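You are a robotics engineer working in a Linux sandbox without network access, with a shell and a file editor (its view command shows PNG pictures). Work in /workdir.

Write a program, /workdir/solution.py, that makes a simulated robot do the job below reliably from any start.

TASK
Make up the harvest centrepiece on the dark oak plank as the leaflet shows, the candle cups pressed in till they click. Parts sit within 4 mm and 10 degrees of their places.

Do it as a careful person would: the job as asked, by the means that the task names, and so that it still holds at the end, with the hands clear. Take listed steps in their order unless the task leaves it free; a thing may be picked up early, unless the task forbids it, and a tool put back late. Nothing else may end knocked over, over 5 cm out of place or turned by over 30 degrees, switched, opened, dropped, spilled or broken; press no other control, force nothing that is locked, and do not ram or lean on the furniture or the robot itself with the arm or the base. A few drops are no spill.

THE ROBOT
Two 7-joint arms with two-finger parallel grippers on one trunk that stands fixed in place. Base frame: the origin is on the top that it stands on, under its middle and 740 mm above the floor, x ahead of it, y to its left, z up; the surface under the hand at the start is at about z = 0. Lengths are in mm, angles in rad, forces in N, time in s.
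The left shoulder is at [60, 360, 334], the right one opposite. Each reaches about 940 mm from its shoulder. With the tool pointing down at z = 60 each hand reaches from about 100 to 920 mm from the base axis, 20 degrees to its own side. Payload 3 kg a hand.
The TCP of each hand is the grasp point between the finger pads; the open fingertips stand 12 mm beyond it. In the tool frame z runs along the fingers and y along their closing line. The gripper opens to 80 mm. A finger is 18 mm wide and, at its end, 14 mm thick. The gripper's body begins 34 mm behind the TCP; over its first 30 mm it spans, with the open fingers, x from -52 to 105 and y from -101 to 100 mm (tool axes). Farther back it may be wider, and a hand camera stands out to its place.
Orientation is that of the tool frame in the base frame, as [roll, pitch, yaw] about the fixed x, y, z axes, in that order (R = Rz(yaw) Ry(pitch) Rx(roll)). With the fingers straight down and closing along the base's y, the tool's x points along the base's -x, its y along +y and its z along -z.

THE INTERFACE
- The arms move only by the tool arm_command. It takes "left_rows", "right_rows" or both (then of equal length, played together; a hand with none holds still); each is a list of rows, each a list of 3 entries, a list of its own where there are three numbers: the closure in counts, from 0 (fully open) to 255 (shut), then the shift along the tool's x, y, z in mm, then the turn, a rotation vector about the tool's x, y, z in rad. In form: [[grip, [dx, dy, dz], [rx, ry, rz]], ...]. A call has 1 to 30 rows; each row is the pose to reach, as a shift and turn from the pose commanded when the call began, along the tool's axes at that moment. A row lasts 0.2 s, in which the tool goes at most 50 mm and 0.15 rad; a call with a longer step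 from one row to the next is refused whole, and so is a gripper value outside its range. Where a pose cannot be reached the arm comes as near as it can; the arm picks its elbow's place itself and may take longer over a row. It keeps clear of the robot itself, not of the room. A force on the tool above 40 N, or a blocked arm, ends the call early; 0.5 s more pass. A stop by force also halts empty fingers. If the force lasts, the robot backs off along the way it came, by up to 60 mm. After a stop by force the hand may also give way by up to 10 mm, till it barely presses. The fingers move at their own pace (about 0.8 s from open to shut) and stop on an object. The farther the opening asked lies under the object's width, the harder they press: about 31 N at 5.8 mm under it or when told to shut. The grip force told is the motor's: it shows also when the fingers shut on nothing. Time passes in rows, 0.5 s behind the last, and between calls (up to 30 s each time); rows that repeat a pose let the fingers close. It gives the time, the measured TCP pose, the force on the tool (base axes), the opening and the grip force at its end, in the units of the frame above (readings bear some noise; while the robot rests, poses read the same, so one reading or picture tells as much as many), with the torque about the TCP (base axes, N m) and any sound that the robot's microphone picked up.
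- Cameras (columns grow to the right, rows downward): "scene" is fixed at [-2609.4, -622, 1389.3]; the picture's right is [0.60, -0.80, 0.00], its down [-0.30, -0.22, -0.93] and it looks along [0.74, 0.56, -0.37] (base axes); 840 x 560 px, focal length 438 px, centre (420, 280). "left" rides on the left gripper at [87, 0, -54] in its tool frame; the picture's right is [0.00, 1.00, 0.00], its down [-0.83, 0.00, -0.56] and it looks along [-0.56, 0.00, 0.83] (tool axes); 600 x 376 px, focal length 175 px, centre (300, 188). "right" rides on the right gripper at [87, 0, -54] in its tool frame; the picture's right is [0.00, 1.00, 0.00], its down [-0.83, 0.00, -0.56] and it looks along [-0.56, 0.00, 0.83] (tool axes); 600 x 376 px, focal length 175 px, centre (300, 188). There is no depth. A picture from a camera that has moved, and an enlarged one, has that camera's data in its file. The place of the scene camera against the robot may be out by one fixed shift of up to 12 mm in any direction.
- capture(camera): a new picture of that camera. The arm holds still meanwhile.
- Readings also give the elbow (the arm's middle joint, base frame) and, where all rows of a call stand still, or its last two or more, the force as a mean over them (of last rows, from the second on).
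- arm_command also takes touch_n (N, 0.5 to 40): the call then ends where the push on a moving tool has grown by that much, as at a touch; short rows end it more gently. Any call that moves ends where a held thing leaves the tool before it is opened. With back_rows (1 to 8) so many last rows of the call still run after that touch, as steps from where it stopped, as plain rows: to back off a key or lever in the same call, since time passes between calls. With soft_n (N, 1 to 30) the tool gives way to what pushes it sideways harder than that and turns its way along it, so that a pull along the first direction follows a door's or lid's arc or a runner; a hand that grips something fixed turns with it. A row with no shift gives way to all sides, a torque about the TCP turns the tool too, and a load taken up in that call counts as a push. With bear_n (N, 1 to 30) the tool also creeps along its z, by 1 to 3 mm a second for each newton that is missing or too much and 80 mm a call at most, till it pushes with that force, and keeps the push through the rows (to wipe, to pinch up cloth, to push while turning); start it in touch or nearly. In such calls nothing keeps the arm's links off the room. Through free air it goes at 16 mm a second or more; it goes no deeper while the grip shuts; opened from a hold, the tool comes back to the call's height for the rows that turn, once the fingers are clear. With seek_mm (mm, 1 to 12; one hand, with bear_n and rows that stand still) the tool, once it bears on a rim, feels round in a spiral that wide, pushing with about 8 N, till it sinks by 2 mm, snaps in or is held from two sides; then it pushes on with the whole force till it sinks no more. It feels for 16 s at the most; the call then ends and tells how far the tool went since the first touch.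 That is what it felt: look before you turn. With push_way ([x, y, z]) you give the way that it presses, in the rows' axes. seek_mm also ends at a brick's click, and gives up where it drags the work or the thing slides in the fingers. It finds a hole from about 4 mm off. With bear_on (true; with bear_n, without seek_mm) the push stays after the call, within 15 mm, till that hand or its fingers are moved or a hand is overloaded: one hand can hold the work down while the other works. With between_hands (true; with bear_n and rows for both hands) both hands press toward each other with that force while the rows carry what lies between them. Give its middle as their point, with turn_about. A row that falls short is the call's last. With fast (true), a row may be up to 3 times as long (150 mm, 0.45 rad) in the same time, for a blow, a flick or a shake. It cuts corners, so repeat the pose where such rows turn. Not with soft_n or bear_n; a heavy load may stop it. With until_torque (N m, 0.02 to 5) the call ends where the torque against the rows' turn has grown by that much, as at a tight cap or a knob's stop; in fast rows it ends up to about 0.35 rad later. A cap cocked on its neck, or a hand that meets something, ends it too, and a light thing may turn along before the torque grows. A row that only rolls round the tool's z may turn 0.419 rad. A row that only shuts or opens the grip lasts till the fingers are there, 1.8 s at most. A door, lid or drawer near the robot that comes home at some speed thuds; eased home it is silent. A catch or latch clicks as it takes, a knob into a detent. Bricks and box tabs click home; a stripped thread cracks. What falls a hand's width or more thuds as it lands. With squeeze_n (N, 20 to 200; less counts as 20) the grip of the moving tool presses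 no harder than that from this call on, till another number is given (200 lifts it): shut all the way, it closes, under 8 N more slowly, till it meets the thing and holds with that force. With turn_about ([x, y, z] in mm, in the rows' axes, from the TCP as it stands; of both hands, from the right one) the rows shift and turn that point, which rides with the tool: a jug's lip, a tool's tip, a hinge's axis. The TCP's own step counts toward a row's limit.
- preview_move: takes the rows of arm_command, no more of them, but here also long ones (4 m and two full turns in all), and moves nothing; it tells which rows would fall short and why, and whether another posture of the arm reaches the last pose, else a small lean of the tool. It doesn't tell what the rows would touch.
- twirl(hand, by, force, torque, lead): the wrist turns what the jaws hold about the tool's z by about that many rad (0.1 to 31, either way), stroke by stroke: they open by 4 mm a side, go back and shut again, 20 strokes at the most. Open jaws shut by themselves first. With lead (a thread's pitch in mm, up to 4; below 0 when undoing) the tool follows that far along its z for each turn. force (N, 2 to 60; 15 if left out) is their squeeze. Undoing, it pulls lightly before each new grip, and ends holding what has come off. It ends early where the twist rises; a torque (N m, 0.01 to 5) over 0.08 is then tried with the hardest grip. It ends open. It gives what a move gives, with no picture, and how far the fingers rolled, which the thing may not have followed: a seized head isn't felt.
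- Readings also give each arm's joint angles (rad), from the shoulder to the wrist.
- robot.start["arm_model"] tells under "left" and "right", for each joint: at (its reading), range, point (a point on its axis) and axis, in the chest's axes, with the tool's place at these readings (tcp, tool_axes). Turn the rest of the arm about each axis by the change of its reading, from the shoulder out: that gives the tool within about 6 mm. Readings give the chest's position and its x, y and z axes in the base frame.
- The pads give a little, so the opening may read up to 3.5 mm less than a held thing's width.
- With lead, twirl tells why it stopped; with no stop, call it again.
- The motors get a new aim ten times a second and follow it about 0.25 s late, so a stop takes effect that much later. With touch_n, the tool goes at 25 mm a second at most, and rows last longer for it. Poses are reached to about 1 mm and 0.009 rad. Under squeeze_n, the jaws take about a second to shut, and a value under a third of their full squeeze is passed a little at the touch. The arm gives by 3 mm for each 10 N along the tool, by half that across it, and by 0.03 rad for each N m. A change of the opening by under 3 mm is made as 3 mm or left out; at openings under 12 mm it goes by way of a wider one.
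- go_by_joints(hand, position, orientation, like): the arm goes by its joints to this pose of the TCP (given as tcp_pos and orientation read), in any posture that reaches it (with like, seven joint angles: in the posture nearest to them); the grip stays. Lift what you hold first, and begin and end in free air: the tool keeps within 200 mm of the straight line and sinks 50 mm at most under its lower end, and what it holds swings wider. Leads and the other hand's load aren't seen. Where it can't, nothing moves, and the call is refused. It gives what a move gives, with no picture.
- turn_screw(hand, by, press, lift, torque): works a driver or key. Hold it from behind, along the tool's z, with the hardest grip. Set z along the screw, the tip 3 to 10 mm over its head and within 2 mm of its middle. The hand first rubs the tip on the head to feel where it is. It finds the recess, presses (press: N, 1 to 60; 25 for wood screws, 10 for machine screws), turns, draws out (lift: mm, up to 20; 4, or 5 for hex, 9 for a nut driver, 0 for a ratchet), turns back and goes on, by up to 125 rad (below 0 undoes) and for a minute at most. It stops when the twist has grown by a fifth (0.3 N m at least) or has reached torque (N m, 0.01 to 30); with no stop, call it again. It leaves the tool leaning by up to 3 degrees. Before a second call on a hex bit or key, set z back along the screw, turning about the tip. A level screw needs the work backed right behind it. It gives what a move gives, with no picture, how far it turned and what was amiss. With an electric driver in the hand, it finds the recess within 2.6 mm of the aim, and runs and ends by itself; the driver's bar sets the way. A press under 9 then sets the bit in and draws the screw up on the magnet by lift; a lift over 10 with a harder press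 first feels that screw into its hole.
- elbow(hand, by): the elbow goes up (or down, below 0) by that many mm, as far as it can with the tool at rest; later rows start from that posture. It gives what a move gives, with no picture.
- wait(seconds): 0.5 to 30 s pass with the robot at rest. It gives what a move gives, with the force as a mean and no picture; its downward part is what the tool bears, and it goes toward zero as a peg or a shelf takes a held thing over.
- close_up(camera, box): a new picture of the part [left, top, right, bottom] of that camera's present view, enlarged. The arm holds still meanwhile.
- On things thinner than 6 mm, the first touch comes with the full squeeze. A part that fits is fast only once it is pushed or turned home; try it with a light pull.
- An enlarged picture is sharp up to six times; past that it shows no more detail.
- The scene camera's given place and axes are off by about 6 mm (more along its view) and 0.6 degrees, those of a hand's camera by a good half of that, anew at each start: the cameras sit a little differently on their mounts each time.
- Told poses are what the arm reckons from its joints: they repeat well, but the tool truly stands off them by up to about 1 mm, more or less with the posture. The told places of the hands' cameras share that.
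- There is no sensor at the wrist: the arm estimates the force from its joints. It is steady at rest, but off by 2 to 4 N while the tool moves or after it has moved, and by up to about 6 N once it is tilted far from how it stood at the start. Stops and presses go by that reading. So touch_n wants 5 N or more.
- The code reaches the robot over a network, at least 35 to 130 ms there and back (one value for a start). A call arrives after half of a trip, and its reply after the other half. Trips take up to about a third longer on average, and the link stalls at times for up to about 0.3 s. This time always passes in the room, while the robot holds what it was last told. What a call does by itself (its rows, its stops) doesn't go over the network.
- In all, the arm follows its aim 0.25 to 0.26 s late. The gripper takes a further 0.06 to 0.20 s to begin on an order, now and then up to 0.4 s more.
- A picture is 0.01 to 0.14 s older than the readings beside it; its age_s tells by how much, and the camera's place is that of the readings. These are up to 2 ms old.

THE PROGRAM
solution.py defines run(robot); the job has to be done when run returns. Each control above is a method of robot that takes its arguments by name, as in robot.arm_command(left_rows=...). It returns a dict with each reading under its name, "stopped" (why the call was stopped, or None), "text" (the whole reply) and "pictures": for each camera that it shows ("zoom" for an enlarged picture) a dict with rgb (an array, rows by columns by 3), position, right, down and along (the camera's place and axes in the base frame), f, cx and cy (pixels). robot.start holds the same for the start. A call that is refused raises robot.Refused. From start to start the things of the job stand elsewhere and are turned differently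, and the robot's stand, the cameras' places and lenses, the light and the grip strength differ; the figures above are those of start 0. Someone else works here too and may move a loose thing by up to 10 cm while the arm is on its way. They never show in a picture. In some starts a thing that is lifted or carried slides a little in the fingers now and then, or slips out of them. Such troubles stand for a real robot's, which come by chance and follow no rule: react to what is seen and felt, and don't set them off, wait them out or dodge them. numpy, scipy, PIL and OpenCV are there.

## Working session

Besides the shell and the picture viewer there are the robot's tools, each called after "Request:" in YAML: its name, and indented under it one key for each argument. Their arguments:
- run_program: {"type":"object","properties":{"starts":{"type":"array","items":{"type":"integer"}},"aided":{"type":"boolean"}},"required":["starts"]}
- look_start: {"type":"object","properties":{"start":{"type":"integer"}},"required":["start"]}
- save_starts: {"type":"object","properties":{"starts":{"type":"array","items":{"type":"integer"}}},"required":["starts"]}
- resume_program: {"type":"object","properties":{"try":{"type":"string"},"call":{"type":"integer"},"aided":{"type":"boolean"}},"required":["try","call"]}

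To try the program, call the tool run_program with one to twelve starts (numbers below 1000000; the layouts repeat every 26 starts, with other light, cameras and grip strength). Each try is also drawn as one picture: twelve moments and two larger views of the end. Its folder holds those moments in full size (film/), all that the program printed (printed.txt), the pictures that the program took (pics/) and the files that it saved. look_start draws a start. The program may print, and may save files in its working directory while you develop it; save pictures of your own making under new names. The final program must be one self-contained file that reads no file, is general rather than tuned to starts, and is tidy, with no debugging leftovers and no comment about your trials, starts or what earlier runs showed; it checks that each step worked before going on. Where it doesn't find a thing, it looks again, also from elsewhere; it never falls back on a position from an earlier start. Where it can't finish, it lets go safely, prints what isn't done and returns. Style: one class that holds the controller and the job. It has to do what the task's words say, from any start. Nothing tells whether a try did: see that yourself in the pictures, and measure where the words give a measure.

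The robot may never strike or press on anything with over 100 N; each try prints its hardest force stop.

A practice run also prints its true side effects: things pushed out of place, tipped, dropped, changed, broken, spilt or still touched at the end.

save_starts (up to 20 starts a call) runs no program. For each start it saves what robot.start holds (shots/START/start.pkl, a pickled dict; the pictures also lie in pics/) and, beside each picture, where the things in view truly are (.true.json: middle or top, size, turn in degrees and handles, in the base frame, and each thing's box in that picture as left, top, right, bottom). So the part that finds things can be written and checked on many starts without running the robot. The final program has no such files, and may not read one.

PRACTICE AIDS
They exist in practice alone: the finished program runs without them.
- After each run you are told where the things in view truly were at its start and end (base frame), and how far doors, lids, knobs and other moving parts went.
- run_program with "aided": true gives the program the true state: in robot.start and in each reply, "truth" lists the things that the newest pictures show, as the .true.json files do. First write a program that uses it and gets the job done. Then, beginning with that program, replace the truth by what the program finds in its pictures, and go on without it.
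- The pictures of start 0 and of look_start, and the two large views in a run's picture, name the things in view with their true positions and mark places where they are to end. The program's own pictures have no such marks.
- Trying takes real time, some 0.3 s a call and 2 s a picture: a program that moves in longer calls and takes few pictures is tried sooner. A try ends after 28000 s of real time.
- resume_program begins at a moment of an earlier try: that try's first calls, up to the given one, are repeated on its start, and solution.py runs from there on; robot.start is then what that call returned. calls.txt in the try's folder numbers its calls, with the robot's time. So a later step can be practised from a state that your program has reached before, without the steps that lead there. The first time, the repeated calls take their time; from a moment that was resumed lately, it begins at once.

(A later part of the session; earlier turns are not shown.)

```bash
cd /workdir && cat src/50_look.py
```

```text
    # ------------------------------------------------------------ taking pictures

    def picture(self, hand, box=CLEAR_VIEW):
        shot = self.robot.close_up(camera=hand, box=[float(v) for v in box])["pictures"]["zoom"]
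        axes = np.column_stack([shot["right"], shot["down"], shot["along"]])
        colours, other = hues(shot["rgb"]), self.arm_balls(OTHER[hand], laden=False)
        fingers = carried(finger_balls(self.opening(OTHER[hand])), *self.pose(OTHER[hand]))[:, None]
        tint = self.tint.setdefault(hand, np.median(colours, (1, 2), keepdims=True))
        view = SimpleNamespace(hand=hand, rgb=shot["rgb"], hues=colours - tint, likeness={}, plain=None, screens=[],
                               f=shot["f"], centre=np.array([shot["cx"], shot["cy"]]) - 0.5,
                               told=(np.array(shot["position"], float), Rotation.from_matrix(axes).as_matrix()),
                               robot=np.vstack([link_balls(hand, self.joints(hand)), other[:-len(fingers)]]),
                               fingers=(fingers[..., :3] + (fingers[..., 3:] + 1) * directions(12)).reshape(2, -1, 3))
        self.shots = view.n = getattr(self, "shots", 0) + 1  #DBG
        return self.inform(view)

    def inform(self, view):
        """Give a picture what is known by now of its camera and of the large things."""
        view.boards = [corners(board_solid(name, place)) for name, place in self.boards.items()]
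        view.furniture = [*view.fingers, *map(corners, MAST + PLINTHS[2::4] + PLINTHS[3::4])]
        if self.leaflet is not None:
            view.furniture.append(on_board(self.leaflet, LEAFLET_CORNERS))
        view.extent, view.foreign = self.extent, None
        return remount(view, self.mount[view.hand])

    def picture_of(self, hand, points, border):
        """An enlarged picture of the points and so many mm around them, once the arm is at rest."""
        self.state = self.robot.wait(seconds=0.5)
        camera = camera_on(*self.pose(hand))
        pixels = project(camera, np.atleast_2d(points)[:, None] + border * np.vstack([camera.R.T, -camera.R.T]))
        low, high = pixels.min((0, 1)), pixels.max((0, 1))
        half = PICTURE / 2 * np.clip(((high - low) / PICTURE).max(), 1 / 6, 1)
        middle = np.clip((low + high) / 2, half, PICTURE - half)
        return self.picture(hand, np.concatenate([middle - half, middle + half]))

    def camera_posture(self, hand, target, eye, yaws=range(-150, 181, 30)):
        """A posture with the hand's camera at the eye point and the target in the clear part of its picture."""
        R = np.array([tool_axes(yaw, pitch) for yaw in yaws for pitch in (-60, -45, -22, 0, 25)])
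        p = eye - R @ CAMERA_AT
        cost = least_awkwardness(hand, p, R) + degrees_between(R[:, :, 0], self.pose(hand)[1][:, 0]) / 300
        order = [k for k in np.argsort(cost) if cost[k] < 4 and in_clear_view(camera_on(p[k], R[k]), target, 45)]
        found = (self.best_posture(hand, p[k], R[k]) for k in order[:8])
        return next((posture for posture in found if posture and posture.cost < 5), None)

    def hidden(self, hand, eyes, points, solids):
        """The share of the points that the other arm and the solids hide from each eye point, or nearly do."""
        along = np.linspace(0.03, 1, 45)[:, None] ** 1.5
        rays = points[:, None] + along * (eyes[:, None, None] - points[:, None])
        rays = np.concatenate([rays, np.full(rays.shape[:-1] + (1,), 1.5)], -1)
        arm = self.arm_balls(OTHER[hand], laden=False)
        blocked = (clearance(rays, solids) < 0) | np.array([gap_between(bundle, arm) < 0 for bundle in rays])
        return (blocked + 0.3 * (clearance(rays + along * (0, 0, 0, 30), solids) < 0)).mean(1)

    def look_around(self, hand, points, border, count, heights, without=None, earlier=()):
        """Pictures of the points from several sides, from about these angles above the level."""
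        target = points.mean(0)
        ways = np.array([rot(2, np.radians(around)) @ rot(1, -np.radians(up)) @ X
                         for up in heights for around in range(0, 360, 20)] * 3)
        ranges = np.repeat((290, 220, 380), len(ways) // 3)
        eyes = target + ways * ranges[:, None]
        own = 6 * self.hidden(hand, eyes, points, self.obstacles(without)[2:]) + self.random.uniform(0, 0.3, len(eyes))
        own += np.abs(np.degrees(np.arcsin(ways[:, 2])) - heights[0]) / 20 + np.abs(ranges - 280) / 200
        views = list(earlier)
        while len(views) < count:
            cost = own + sum(np.maximum(62 - degrees_between(ways, view.p - target), 0) ** 3 / 7000 for view in views)
            if cost.min() > 5:
                break
            k = np.where(cost <= 5, cost + norm(eyes - self.pose(hand)[0], axis=1) / 600, np.inf).argmin()
            own[k] = np.inf
            posture = self.camera_posture(hand, target, eyes[k])
            if posture and self.travel(hand, posture.q):
                views.append(self.picture_of(hand, points, border))
                views[-1].screens = [part_points(part.sort, part.tip, part.axis) for part in self.parts()
                                     if part is not without and (middle_of(part) - target)[:2] @ ways[k, :2] > 0]
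        return views

    def look_with_either(self, points, border, count, heights, without=None):
        """As look_around, with the hand that reaches better and if need be with the other too."""
        views = []
        for hand in sorted(HANDS, key=lambda hand: abs(norm((points.mean(0) - shoulder(hand))[:2]) - 400)):
            if len(views) < count and self.park(OTHER[hand]):
                views = self.look_around(hand, points, border, count, heights, without, views)
        return views

    # ------------------------------------------------------------ finding the things

    def survey(self):
        """Pictures of the whole bench from above; each camera's first one shows mostly its bare top."""
        views = []
        for hand in HANDS:
            self.park(OTHER[hand])
            aside = self.random.uniform(-40, 40, 3) * (1, 1, 0) * (hand in self.tint)
            for x, y, pitch in ((290, 110, -20), (430, 220, -20), (430, 380, 0), (430, 520, -20), (290, 580, -20)):
                R = tool_axes(0, pitch)
                posture = self.best_posture(hand, (x, SIDE[hand] * y, 480) + aside - R @ CAMERA_AT, R)
                if posture and self.travel(hand, posture.q):
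                    views.append(self.picture(hand))
        if len(views) < 7:
            raise Setback("the cameras cannot be brought over the bench")
        return views

    def free_holes(self):
        return [k for k in range(len(HOLES)) if not any(hole == k for _, hole in self.placed)]

    def move_plank(self, place):
        """Note a new place of the plank, and with it of what is mounted on it."""
        if "plank" in self.boards:
            old = self.boards["plank"]
            R = rot(2, place[2] - old[2])
            p = on_board(place, (0, 0, 0)) - R @ on_board(old, (0, 0, 0))
            self.placed = {key: moved(part, p, R) for key, part in self.placed.items()}
        self.boards["plank"] = np.array(place)

    def sight_holes(self, views, reach):
        holes = on_board(self.boards["plank"], HOLES)
        sightings = [(view, k, find_hole(view, holes[k], HOLE_RADII[k], reach))
                     for view in views for k in self.free_holes()]
        return [sighting for sighting in sightings if sighting[2] is not None]

    def calibrate(self):
        """Find how the cameras sit on the hands, from the plank's holes seen from all sides."""
        views, holes = [], on_board(self.boards["plank"], HOLES)
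        for hand in HANDS:
            self.park(OTHER[hand])
            side = SIDE[hand]
            for yaw, eye in ((80 * side, (60, -130 * side, 270)), (0, (-20, 0, 300)),
                             (-80 * side, (60, 130 * side, 270)), (-150 * side, (170, 40 * side, 270))):
                posture = self.camera_posture(hand, holes.mean(0), holes.mean(0) + eye, (yaw - 20, yaw, yaw + 20))
                if posture and self.travel(hand, posture.q):
                    views.append(self.picture_of(hand, holes, 20))
        sightings = self.sight_holes(views, 18)
        if min(sum(view.hand == hand for view, _, _ in sightings) for hand in HANDS) < 12:
            raise Setback("the plank's holes are not to be seen")

        def misses(x):
            for view in views:
                remount(view, x[3:9] if view.hand == "left" else x[9:])
            return np.concatenate([hole_misses(sightings, x[:3]), x[3:] * np.tile(np.repeat((0.08, 50), 3), 2)])

        fit = least_squares(misses, np.concatenate([self.boards["plank"], np.zeros(12)]), loss="soft_l1", x_scale="jac")
        dbg("calib", len(views), len(sightings), fit.fun.std(), fit.x[:3], fit.x[3:6], fit.x[9:12])  #DBG
        self.move_plank(fit.x[:3])
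        self.mount = {"left": fit.x[3:9], "right": fit.x[9:]}

    def anchor(self, views, reach=7):
        """Make the plank's place and these pictures agree on its holes; tell whether any were seen."""
        sightings, old = self.sight_holes(views, reach), self.boards["plank"]
        eyes = [view.p for view in views]

        def misses(x):
            for view, eye, error in zip(views, eyes, x[3:].reshape(-1, 3)):
                view.p = eye + error
            return np.concatenate([hole_misses(sightings, old + x[:3]), x[:3] * (0.2, 0.2, 30), 0.3 * x[3:]])

        if sightings:
            fit = least_squares(misses, np.zeros(3 + 3 * len(views)), loss="soft_l1", x_scale="jac")
            misses(fit.x)
            self.move_plank(old + fit.x[:3])
            dbg("  anchor", [(v.n, [k for w, k, _ in sightings if w is v]) for v in views], fit.x[:2], np.degrees(fit.x[2]), fit.x[3:], "max", abs(fit.fun).max())  #DBG
        else: dbg("  anchor NONE", [v.n for v in views])  #DBG
        return bool(sightings)

    def find_boards(self, views, xs, ys):
        plank = find_board(views, "plank", xs, ys, [])
        if plank is None:
            raise Setback("the plank is not to be seen")
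        if self.placed:
            self.move_plank(max(half_turns(plank), key=lambda place: np.cos(place[2] - self.boards["plank"][2])))
        else:
            self.move_plank(max(half_turns(plank), key=lambda place: hole_darkness(views, place)))
        taken, blocks = [board_solid("plank", plank)], []
        for _ in range(2):
            block = find_board(views, "candle block", xs, ys, taken)
            if block is None:
                raise Setback("a block is not to be seen")
            taken.append(board_solid("gourd block", block))
            blocks += half_turns(block)
        if "candle block" in self.boards:
            sockets = on_board(self.boards["candle block"], CANDLE_SOCKETS)
            candles = min(blocks, key=lambda place: norm(on_board(place, CANDLE_SOCKETS) - sockets))
        else:
            candles = max(blocks, key=lambda place: candle_redness(views, place))
        gourds = max(blocks, key=lambda place: norm(place[:2] - candles[:2]))
        self.boards.update({"candle block": candles, "gourd block": fit_board(views, "gourd block", gourds)})
        self.leaflet = find_leaflet(views)
        for view in views:
            self.inform(view)

    def wanted(self, sort):
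        """How many parts of a sort have yet to be found."""
        return (sum(needed is sort for step in STEPS for needed, _ in step)
                - sum(part.sort is sort for part in self.parts() + list(self.held.values()) if part))

    def candidates(self, sort, views, xs, ys):
        """Poses at which one more part of a sort may be, the likeliest first."""
        for home, socket in zip((TALL, SHORT, SHORT), on_board(self.boards["candle block"], CANDLE_SOCKETS)):
            if home is sort and all(norm(other.tip - socket) > 10 for other in self.loose):
                part = upright(sort, socket)
                part.fit = 0.15 + agreement(part, showing(views, middle_of(part)), socket_level(part))
                yield part
        for near in spot(sort, views, xs, ys, self.parts()):
            yield find_pose(sort, showing(views, near), near, 1.5, self.parts())

    def find_parts(self, views, xs, ys):
        """Note the loose parts; a place where a close look has found nothing is the last choice."""
        self.loose = []
        for sort in (SHORT, POSY, GOURDS[1], GOURDS[3], CUP, GOURDS[2], GOURDS[0], TALL):
            for _ in range(self.wanted(sort)):
                found = []
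                for part in self.candidates(sort, views, xs, ys):
                    part.trust = part.fit - 0.3 * sum(other is sort and norm(place - middle_of(part)) < 20
                                                      for other, place in self.vain_looks)
                    dbg("  spot", sort.name, middle_of(part), "tilt", degrees_between(part.axis, Z), "fit", part.fit, part.trust)  #DBG
                    found += [part] * bool(part.fit > 0.1)
                    if part.trust > 0.25:
                        break
                self.loose += sorted(found, key=lambda part: -part.trust)[:1]

    def take_stock(self):
        """Look over the whole bench and note where everything is."""
        views = self.survey()
        dbg("stock", dump("survey", slim(views)))  #DBG
        right, left, depth = self.extent = bench_extent(views)
        dbg("extent", self.extent)  #DBG
        xs, ys = np.arange(-20.0, depth - 30, 4), np.arange(right, left, 4)
        self.find_boards(views, xs, ys)
        if not self.mount["left"].any():
            self.loose = [upright(TALL, socket) for socket in on_board(self.boards["candle block"], CANDLE_SOCKETS)]
            self.calibrate()
            self.find_boards([self.inform(view) for view in views], xs, ys)
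        self.anchor(views)
        self.find_parts(views, xs, ys)
        self.in_doubt = False

    def alike(self, part):
        return [other for other in self.parts() if other.sort is part.sort and other is not part]

    def examine(self, part):
        """Take a close look at how a loose part lies."""
        sort, near = part.sort, middle_of(part)
        standing = socket_level(part) > 0
        points = part.tip + np.outer(np.linspace(0.3 if standing else 0.1, 0.9, 5), part.axis * sort.length)
        views = self.look_with_either(points, 45, 3, (52, 68), part)
        if len(views) < 2:
            raise Setback(f"no camera gets a look at the {sort.name}")
        if standing:
            match = matcher(sort, views, near, 0.4, self.alike(part), socket_level(part))
            found = refine(sort, match, near, Z, 2, 14,
                           lambda tip, axis: 100 * abs(tip[2] - part.tip[2]) + 3 * degrees_between(axis, Z))
        else:
            found = find_pose(sort, views, near, known=self.alike(part))
        dbg("examine", sort.name, middle_of(found), middle_of(found) - near, "tilt", degrees_between(found.axis, Z), "fit", found.fit, dump("examine", (slim(views), found)))  #DBG
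        if found.fit < 0.25 or norm(middle_of(found) - near) > 25:
            self.vain_looks.append((sort, near))
            raise Setback(f"the {sort.name} is not where it was")
        part.tip, part.axis = found.tip, found.axis
```

```bash
cd /workdir && cat src/60_job.py
```

```text
    # ------------------------------------------------------------ planning

    def seat(self, sort, hole):
        return upright(sort, (*on_board(self.boards["plank"], HOLES[hole])[:2], sort.seat))

    def free_spots(self, near, without=None):
        """Roomy places on the bench, those near a point first."""
        right, left, depth = self.extent
        points = grid(np.arange(150, depth - 160, 15), np.arange(right + 130, left - 130, 15), 20).reshape(-1, 3)
        room = np.min([distance_to(body, points) for body in self.obstacles(without)[1:]], 0)
        cramped = sum(np.maximum(320 - norm((points - shoulder(hand))[:, :2], axis=1), 0) for hand in HANDS)
        worth = np.minimum(room, 120) - 0.12 * norm(points - near, axis=1) - 0.4 * cramped
        worth -= 150 * sum(norm(points - used, axis=1) < 90 for used in self.stopovers)
        worth[room < 45] = -np.inf
        for _ in range(5):
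            if worth.max() > -np.inf:
                spot = points[worth.argmax()]
                worth[norm(points - spot, axis=1) < 150] = -np.inf
                yield spot * (1, 1, 0)

    def choose(self, holds, *stages):
        """The best hand and hold, with a move for each stage's tool poses; else None.

        The cheapest poses are checked for the whole arm, and priced anew, till the cheapest are all checked."""
        own = np.array([hold.cost for hold in holds])
        for _ in range(500):
            totals = {hand: own + sum(cheapest(ways, hand, len(holds)) for ways in stages) for hand in HANDS}
            hand = self.holder() or min(HANDS, key=lambda hand: totals[hand].min())
            number = totals[hand].argmin()
            if totals[hand][number] > 40:
                break
            picks = [(ways, np.where(ways.number == number, ways.cost[hand], np.inf).argmin()) for ways in stages]
            unchecked = [(ways, k) for ways, k in picks if (hand, k) not in ways.checked]
            if not unchecked:
                return SimpleNamespace(hand=hand, hold=holds[number], cost=totals[hand][number], direct=True,
                                       moves=[ways.checked[hand, k] for ways, k in picks])
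            ways, k = unchecked[-1]
            move = self.best_posture(hand, ways.p[k] + ways.up[k], ways.R[k], -ways.up[k], 5, ways.solids)
            twins = ways.twin == ways.twin[k]
            ways.cost[hand][twins] = ways.risk[twins] + (move.cost if move else np.inf)
            ways.cost[hand][k] -= 1
            ways.checked[hand, k] = move and SimpleNamespace(**vars(move), p=ways.p[k], R=ways.R[k],
                                                             up=unit(ways.up[k]), opening=ways.opening[k])
        return None

    def plan_stopover(self, sort, hole, options, stages, part=None, height=0):
        """The best plan to lay a part down so that it can be taken from there to its hole; else None."""
        seat, solids, proper = self.seat(sort, hole), self.obstacles(part), holds(sort, sort.grips[0])
        mounting = tool_poses(proper, seat, solids, True)
        best = None
        for tilt in resting_tilts(sort):
            for tried, spot in enumerate(self.free_spots(seat.tip, part)):
                for rest in resting_poses(sort, spot + height * Z, tilt):
                    plan = self.choose(options, *stages, tool_poses(options, rest, solids, True, *stages))
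                    if plan and plan.cost + 6 < cost_of(best):
                        onward = self.choose(proper, tool_poses(proper, rest, solids, False, mounting), mounting)
                        plan.direct, plan.cost = False, plan.cost + min(cost_of(onward), 20) + 3
                        best = min(best, plan, key=cost_of)
                if cost_of(best) < 15 + 4 * tried:
                    return best
                if tried and not best:
                    break
        return best

    def plan_grasp(self, part, hole):
        """The best plan to take a part to its hole, directly or by way of a stopover; else None."""
        solids, seat = self.obstacles(part), self.seat(part.sort, hole)
        best = None
        for rank, grip in enumerate(part.sort.grips):
            options = holds(part.sort, grip)
            taking = tool_poses(options, part, solids, False)
            if cost_of(best) > 16 and self.choose(options, taking):
                plan = self.choose(options, taking, tool_poses(options, seat, solids, True, taking))
                dbg("direct", rank, show(plan))  #DBG
                best = min(best, plan, key=cost_of)
                if cost_of(best) > 13:
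                    plan = self.plan_stopover(part.sort, hole, options, [taking], part)
                    dbg("stopover", rank, show(plan))  #DBG
                    best = min(best, plan, key=cost_of)
        return best

    def plan_nudge(self, part):
        """A way to push a part that lies too near something into the open, with shut fingers; else None."""
        solids, balls = self.obstacles(part)[1:], part_balls(part)
        tool, middle = np.vstack([finger_balls(0), PALM + (0, 0, 0, 3)]), balls[:, :3].mean(0)
        points = part_points(part.sort, part.tip, part.axis)
        level = max(points[:, 2].min(), 0) + 16
        edges = [place[2] + k * np.pi / 2 for place in (*self.boards.values(), self.leaflet) for k in range(4)]
        options = []
        for heading in (*np.radians(np.arange(0, 360, 15)), *edges):
            way, side, _ = rot(2, heading).T
            gaps = clearance(carried(balls, np.outer(np.arange(0, 241, 20), way), np.eye(3)), solids, 30)
            if gaps[1:4].min() < min(gaps[0], 0) - 3:
                continue
            open_ahead = clearance(np.append(middle, 0) + np.outer(np.arange(40, 241, 20), (*way, 0))[:, None], solids)
            for aside, yaw, lean in itertools.product(range(-16, 17, 4), (0, 90, 180, 270), (0, -0.4, 0.4)):
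                R = turn(way * lean) @ tool_axes(np.degrees(heading) + yaw)
                line = (*middle[:2], level + 10 * abs(lean)) + aside * side - np.outer(np.arange(110, -1, -5), way)
                touching = np.flatnonzero(gap_between(carried(finger_balls(0), line, R), balls) < 0)
                if len(touching):
                    p = line[touching[0]] - 13 * way
                    path = p + np.vstack([np.outer((60, 25), Z), np.outer(np.arange(0, 71, 14), way)])
                    gap = clearance(carried(tool, path, R), solids, 8).min()
                    if gap > 1:
                        options.append((abs(aside) / 3 + 10 * abs(lean) - gap - open_ahead.mean() / 2, p, R, way))
        options.sort(key=lambda option: option[0] + self.random.uniform(0, 3))
        return self.first_in_reach([(p, R, 70 * way) for _, p, R, way in options[:60]], solids)

    def plan_slide(self):
        """A way to slide the plank back a little, with open fingers on its front; else None."""
        place, solids = self.boards["plank"], self.obstacles()
        along, back, _ = rot(2, place[2]).T
        rear = np.column_stack([on_board(place, np.linspace((-170, 70, 20), (170, 70, 20), 50)), np.full(50, 3)])
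        gaps = clearance(carried(rear, np.outer(np.arange(0, 36, 3), back), np.eye(3)), solids)
        length = 3 * np.cumprod(gaps > 0).sum()
        tool, options = np.vstack([finger_balls(80), PALM + (0, 0, 0, 5)]), []
        for aside, lean, yaw in itertools.product((0, -20, 20, -40, 40), (0.35, 0.6, 0.1), (90, -90)):
            p, R = on_board(place, (aside, -80, 26)), turn(along * lean) @ tool_axes(np.degrees(place[2]) + yaw)
            if length > 10 and clearance(carried(tool, p + [3 * back, 0 * Z, 25 * Z, 55 * Z], R), solids).min() > 1:
                options.append((p, R, (length + 7) * back))
        return self.first_in_reach(options, solids)

    def first_in_reach(self, pushes, solids):
        """A move for the first of these pushes, each a tool pose and a shift, that an arm can make; else None."""
        for p, R, push in pushes:
            move = min((self.best_posture(hand, p + 85 * Z, R, -85 * Z, 5, solids) for hand in HANDS), key=cost_of)
            if cost_of(move) < 8:
                return SimpleNamespace(**vars(move), p=p, push=push)
        return None

    def cramped(self, part, hole):
        """Whether the hands have hardly any room at a hole, as close to an arm's base."""
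        proper = holds(part.sort, part.sort.grips[0])
        mounting = tool_poses(proper, self.seat(part.sort, hole), self.obstacles(part), True)
        return cost_of(self.choose(proper, mounting)) > 8

    # ------------------------------------------------------------ handling

    def go(self, posture):
        if not self.travel(posture.hand, posture.q):
            raise Setback(f"the {posture.hand} arm finds no way")

    def holder(self):
        return next((hand for hand in HANDS if self.held[hand]), None)

    def in_hand(self, hand):
        return moved(self.held[hand], *self.pose(hand))

    def pick_up(self, part, hold, grasp):
        hand, sort, up = grasp.hand, part.sort, grasp.up
        self.set_jaws(hand, grasp.opening, squeeze_n=20 if sort.family in ("gourd", "posy") else 30)
        self.go(grasp)
        self.shift(hand, grasp.p + 60 * up - self.pose(hand)[0], step=8)
        view = self.picture_of(hand, middle_of(part), 60)
        aside, fit = offset_in(view, part)
        dbg("  check", view.n, aside, fit)  #DBG
        if aside > 8 or fit < 0.1:
            self.failed[hand].append((grasp.p + 85 * up, grasp.R))
            raise Setback(f"the {sort.name} is not where it was")
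        if self.home_in(hand, grasp.p + 55 * up, grasp.R, 0.6) and self.feel_to(hand, grasp.p, 2.5):
            if not self.state["stopped"]:
                self.home_in(hand, grasp.p, grasp.R, 0.8)
            self.set_jaws(hand, 0, rest=3)
        dbg("  shut", self.opening(hand), self.state[hand + "_grip_force"], self.pose(hand)[0] - grasp.p, self.force(hand))  #DBG
        if not min(0.72 * hold.width, hold.width - 3.2) < self.opening(hand) < hold.width + 4:
            self.failed[hand].append((grasp.p + 85 * up, grasp.R))
            self.set_jaws(hand, grasp.opening + 6, rest=2)
            self.shift(hand, grasp.p + 85 * up - self.pose(hand)[0], step=8)
            raise Setback(f"the fingers didn't get round the {sort.name}")
        self.loose = [other for other in self.loose if other is not part]
        self.held[hand] = hold
        self.shift(hand, 30 * Z, step=5)
        self.shift(hand, 60 * Z, step=12)
        self.check_hold(hand)

    def shove(self, move, opening, force):
        """Push something along the bench with the fingers, no harder than that."""
        hand = move.hand
        dbg("shove", hand, move.p, move.push)  #DBG
        self.in_doubt = True
        self.set_jaws(hand, opening)
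        self.go(move)
        if self.feel_to(hand, move.p, 3):
            self.shift(hand, move.push, step=2.5, touch_n=force)
            dbg("shoved", self.pose(hand)[0] - move.p, self.force(hand))  #DBG
            self.shift(hand, -8 * unit(move.push))
        self.shift(hand, 90 * Z, step=12)
        self.set_jaws(hand, 80)

    def let_go(self, hand, opening):
        """Open the fingers and draw them clear; gives the part as it was left."""
        part = self.in_hand(hand)
        self.set_jaws(hand, opening, rest=2)
        self.held[hand] = None
        self.shift(hand, -45 * self.pose(hand)[1][:, 2], step=8)
        self.shift(hand, 50 * Z)
        return part

    def lay_down(self, move):
        """Lay the held part on a free place of the bench, from where it can be taken anew."""
        self.go(move)
        self.set_down(move.hand, move.opening)

    def set_down(self, hand, opening):
        """Lower the held part till it touches, and leave it there."""
        part = self.in_hand(hand)
        height = part_points(part.sort, part.tip, part.axis)[:, 2].min()
        if self.feel_to(hand, self.pose(hand)[0] + (10 - height) * Z, 4):
            self.shift(hand, -10 * Z, step=0.6, touch_n=5)
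        self.check_hold(hand)
        dbg("laid", self.in_hand(hand).tip, degrees_between(self.in_hand(hand).axis, Z), self.force(hand))  #DBG
        self.loose.append(self.let_go(hand, opening))
        self.stopovers.append(middle_of(self.loose[-1]))

    def put_aside(self, hand, hole):
        """Lay down a held part that cannot go into its hole as it is."""
        hold = self.held[hand]
        self.park(OTHER[hand])
        self.shift(hand, Z * np.clip(120 - self.in_hand(hand).tip[2], 0, 60), step=8)
        self.check_hold(hand)
        for height in (0, 6, 14):
            plan = self.plan_stopover(hold.sort, hole, [hold], [], height=height)
            if plan:
                self.lay_down(plan.moves[0])
                return
        raise Setback(f"the {hold.sort.name} can be neither mounted nor laid down as it is held")

    def measure_hold(self, hand, marks=()):
        """With the other hand's camera, see how the part sits in the fingers; tell whether that could be done.

        The marks are holes of the plank to be seen along with it, which tie the plank to the same pictures."""
        part = self.in_hand(hand)
        sort = part.sort
        points = np.vstack([part.tip + np.outer((0, 6, 12, 20, min(sort.middle, 50)), part.axis), *marks])
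        views = self.look_around(OTHER[hand], points, 35, 2, (42, 30, 54) if sort.family == "candle" else (24, 35, 46))
        self.check_hold(hand)
        if len(views) < 2 or (marks and not self.anchor(views)):
            dbg("NO MEASURE", len(views))  #DBG
            return False
        if sort.family == "candle":
            views.append(self.picture_of(hand, points[:5], 30))
        p, R = self.pose(hand)

        def doubt(tip, axis):
            slide = tip - part.tip + (axis - part.axis) * (part.axis @ (p - part.tip))
            aside = (tip + axis * (axis @ (p - tip)) - p) @ R[:, 1]
            return (5 * max(abs(aside) - 2, 0) + 10 * max(norm(slide) - 12, 0) + 0.3 * norm(tip - part.tip)
                    + 0.3 * degrees_between(axis, part.axis))

        rough, fine = (matcher(sort, views, middle_of(part), detail, self.alike(part)) for detail in (0.9, 0.25))
        found = max((refine(sort, rough, middle_of(part), turn(R[:, 1] * swing) @ part.axis, spread, 10, doubt)
                     for swing, spread in ((0, 2), (0, 6), (0.4, 4), (-0.4, 4))), key=lambda pose: pose.score)
        found = refine(sort, fine, middle_of(found), found.axis, 0.8, 14, doubt)
        dbg("measured", sort.name, R.T @ (found.tip - part.tip), degrees_between(found.axis, part.axis), "fit", found.fit, "open", self.opening(hand), "sep", round(degrees_between(views[0].p - part.tip, views[1].p - part.tip)), dump("hold", (slim(views), found)))  #DBG
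        if not all(tip_shows(view, found) for view in views[:2]):
            dbg("NO TIP")  #DBG
            return False
        vars(self.held[hand]).update(vars(seen_from(found, p, R)))
        return True

    def measure_in_the_open(self, hand):
        """Hold the part up between the arms to measure the hold there, and look at the plank's holes."""
        hold = self.held[hand]
        self.park(OTHER[hand])
        self.shift(hand, 45 * Z)
        for spot in self.free_spots(np.array([330, -60 * SIDE[hand], 0])):
            plan = self.choose([hold], tool_poses([hold], upright(hold.sort, spot + 70 * Z), self.obstacles(), True))
            if plan and self.travel(hand, plan.moves[0].q) and self.measure_hold(hand):
                break
            self.park(OTHER[hand])
        holes = on_board(self.boards["plank"], HOLES)[self.free_holes()] + 3 * Z
        for watcher in (OTHER[hand], hand):
            if self.park(OTHER[hand]) and self.anchor(self.look_around(watcher, holes, 20, 1, (60, 75, 45))):
                return
        raise Setback("the plank is not where it was")

    def pose_over(self, hand, hole, height):
        """The nearest tool pose that has the held part upright, its tip so high over the hole's mouth."""
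        part, R = self.in_hand(hand), self.pose(hand)[1]
        R = Rotation.align_vectors([Z], [part.axis])[0].as_matrix() @ R
        tip = (*self.seat(part.sort, hole).tip[:2], part.sort.mouth + height)
        return tip - R @ self.held[hand].tip, R

    def bring_over(self, hand, hole):
        """Carry the held part to just above its hole; gives the move, or None if this hold allows none."""
        hold = self.held[hand]
        for _ in range(4):
            self.park(OTHER[hand])
            plan = self.choose([hold], tool_poses([hold], self.seat(hold.sort, hole), self.obstacles(), True))
            dbg("over", show(plan), plan and plan.moves[0].q)  #DBG
            if plan and self.travel(hand, plan.moves[0].q):
                lower = self.pose(hand)[0] + Z * (hold.sort.mouth + 22 - self.in_hand(hand).tip[2])
                if not self.feel_to(hand, lower, 4):
                    self.shift(hand, 20 * Z)
                self.check_hold(hand)
                return plan.moves[0]
        return None

    def push_home(self, hand, hole, aside):
        """Lower the part into its hole; tell whether it went in, or else draw it back.

        A cup is pressed till it clicks. The others fit loosely and are frail: they sink the last bit by themselves."""
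        sort = self.held[hand].sort
        p, R = self.pose_over(hand, hole, 4)
        self.home_in(hand, p + aside, R)
        idle = self.force(hand)
        dbg("  aligned", self.pose(hand)[0] - p - aside, self.force(hand))  #DBG
        self.shift(hand, -Z * (2 + sort.mouth - sort.seat), step=0.8, touch_n=5)
        sounds = str(self.state.get("heard"))
        self.state = self.robot.wait(seconds=0.5)
        for _ in range(40):
            self.check_hold(hand)
            sounds += str(self.state.get("heard"))
            level, push = self.in_hand(hand).tip[2], self.force(hand) - idle
            left = level - sort.seat
            dbg("  push", left, push, self.pose(hand)[0][:2] - p[:2], "snap" in sounds)  #DBG
            limit = 3.5 if sort is not CUP else 6 if level > sort.mouth - 3 else 33
            if "snap" in sounds or push[2] > limit or left < (-7 if sort is CUP else 1.3):
                break
            self.shift(hand, 0.06 * push * (1, 1, 0) - Z * (1.6 if sort is CUP else 1.2), step=0.7, rest=2)
        home = "snap" in sounds if sort is CUP else left < 8
        self.shift(hand, Z * (0.3 * max(push[2] - 1, 0) + (sort.mouth + 22 - level) * (not home)), step=3)
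        return home

    def mount_part(self, hand, hole):
        """Put the held part into its hole and let go; tell whether this hold allowed it."""
        hold, holes = self.held[hand], on_board(self.boards["plank"], HOLES)
        mark = min(holes[self.free_holes()], key=lambda other: norm(other - holes[hole])) + 3 * Z
        move, misses = self.bring_over(hand, hole), 0
        for _ in range(7):
            if not move:
                break
            tip = hold.tip
            if not self.measure_hold(hand, [mark]):
                self.measure_in_the_open(hand)
                move = self.bring_over(hand, hole)
            elif degrees_between(self.in_hand(hand).axis, Z) > 12:
                self.shift(hand, 45 * Z)
                move = self.bring_over(hand, hole)
            if move and self.home_in(hand, *self.pose_over(hand, hole, 20), 1.5) and norm(hold.tip - tip) < 10:
                if self.push_home(hand, hole, rot(2, 2.1 * misses) @ X * 1.3 * (misses > 1)):
                    self.let_go(hand, move.opening)
                    self.placed[hold.sort.name, hole] = self.seat(hold.sort, hole)
                    self.failed, self.stopovers = {hand: [] for hand in HANDS}, []
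                    return True
                misses += 1
            self.check_hold(hand)
        return False

    # ------------------------------------------------------------ the job

    def check_seat(self, sort, hole):
        """Look whether a mounted part stands at its place; if it doesn't, it is to be found and mounted anew."""
        part = self.placed[sort.name, hole]
        points = part.tip + np.outer(np.linspace(sort.mouth - sort.seat + 5, min(sort.length, 110), 4), Z)
        views = self.look_with_either(points, 45, 2, (35, 50), part)
        if len(views) < 2:
            return
        self.anchor(views)
        part = self.placed[sort.name, hole]
        match = matcher(sort, views, middle_of(part), 0.35, self.alike(part), sort.mouth)
        found = refine(sort, match, middle_of(part), Z, 2, 14, lambda tip, axis: 4 * norm(tip - part.tip))
        dbg("verify", sort.name, middle_of(found) - middle_of(part), degrees_between(found.axis, Z), "fit", found.fit, dump("verify", (slim(views), found)))  #DBG
        off = np.abs(middle_of(found) - middle_of(part)) / (5, 5, 7 if sort is POSY else 4)
        if found.fit < 0.15 or off.max() > 1 or degrees_between(found.axis, Z) > 13:
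            del self.placed[sort.name, hole]
            raise Setback(f"the {sort.name} doesn't sit at its place")

    def fetch(self, sort, hole):
        """Pick up a part of that sort, or else make more room for that: at its hole or where it lies."""
        parts = [part for part in self.loose if part.sort is sort]
        if not parts:
            raise Setback(f"no {sort.name} is to be seen")
        part = min(parts, key=lambda part: norm(part.tip - self.seat(sort, hole).tip))
        self.examine(part)
        for hand in HANDS:
            self.park(hand)
        if not self.plank_slid and self.cramped(part, hole) and (move := self.plan_slide()):
            self.shove(move, 80, 25)
            self.plank_slid = True
        elif plan := self.plan_grasp(part, hole):
            self.pick_up(part, plan.hold, plan.moves[0])
            if not plan.direct:
                self.lay_down(plan.moves[1])
        elif move := self.plan_nudge(part):
            self.shove(move, 0, 8)
        else:
            raise Setback(f"the fingers cannot get at the {sort.name}")

    def fit_in(self, sort, hole):
        """Bring a part to its place, or at least a step nearer to it."""
        if self.in_doubt:
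            self.take_stock()
        if not self.holder():
            self.fetch(sort, hole)
        hand = self.holder()
        if hand and not self.mount_part(hand, hole):
            self.put_aside(hand, hole)
        elif hand and sort is not CUP:
            self.check_seat(sort, hole)

    def look_over(self):
        """See that all that was mounted still stands; the cups are held by their clicks."""
        keys = [(sort, hole) for step in STEPS[1:] for sort, hole in step]
        middles = np.array([middle_of(self.placed[sort.name, hole]) for sort, hole in keys])
        views = self.look_with_either(middles + 130 * Z, 150, 2, (60, 75))
        for sort, hole in keys:
            part = self.placed[sort.name, hole]
            dbg("final", sort.name, agreement(part, showing(views, middle_of(part)), sort.mouth))  #DBG
            if agreement(part, showing(views, middle_of(part)), sort.mouth) < 0.3:
                self.check_seat(sort, hole)

    def to_do(self):
        return [(sort, hole) for step in STEPS for sort, hole in step if (sort.name, hole) not in self.placed]

    def make_up(self):
        """Mount the parts in the leaflet's order, whatever happens on the way, and take the hands clear."""
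        for hand in HANDS:
            self.shift(hand, Z * max(400 - self.pose(hand)[0][2], 0), step=40)
        goes = Counter()
        while self.to_do() and max(goes.values(), default=0) < MOST_GOES:
            sort, hole = self.to_do()[0]
            dbg("=====", sort.name, hole, "t", self.state["time"], "cpu", time.process_time())  #DBG
            try:
                self.fit_in(sort, hole)
                if not self.to_do():
                    self.look_over()
            except (Setback, self.robot.Refused) as trouble:
                print(f"Looking again: {trouble}.")
                dbg("SETBACK", trouble)  #DBG
                self.in_doubt = True
            goes.update((sort.name, hole) for sort, hole in self.to_do()[:1])
        self.wind_up()

    def wind_up(self):
        """Let go of anything still held, take both hands clear and say what isn't done."""
        hand = self.holder()
        for release in (lambda: self.put_aside(hand, self.to_do()[0][1]), lambda: self.set_down(hand, 60)):
            try:
                if self.holder():
                    release()
            except (Setback, self.robot.Refused) as trouble:
                print(f"While letting go: {trouble}.")
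        for hand in HANDS:
            self.park(hand)
        if self.to_do():
            print("Not done: " + ", ".join(f"the {sort.name} in hole {hole + 1}" for sort, hole in self.to_do()) + ".")
        dbg("END", self.state["time"], "cpu", time.process_time(), self.boards.get("plank"))  #DBG


def run(robot):
    Centrepiece(robot).make_up()
```

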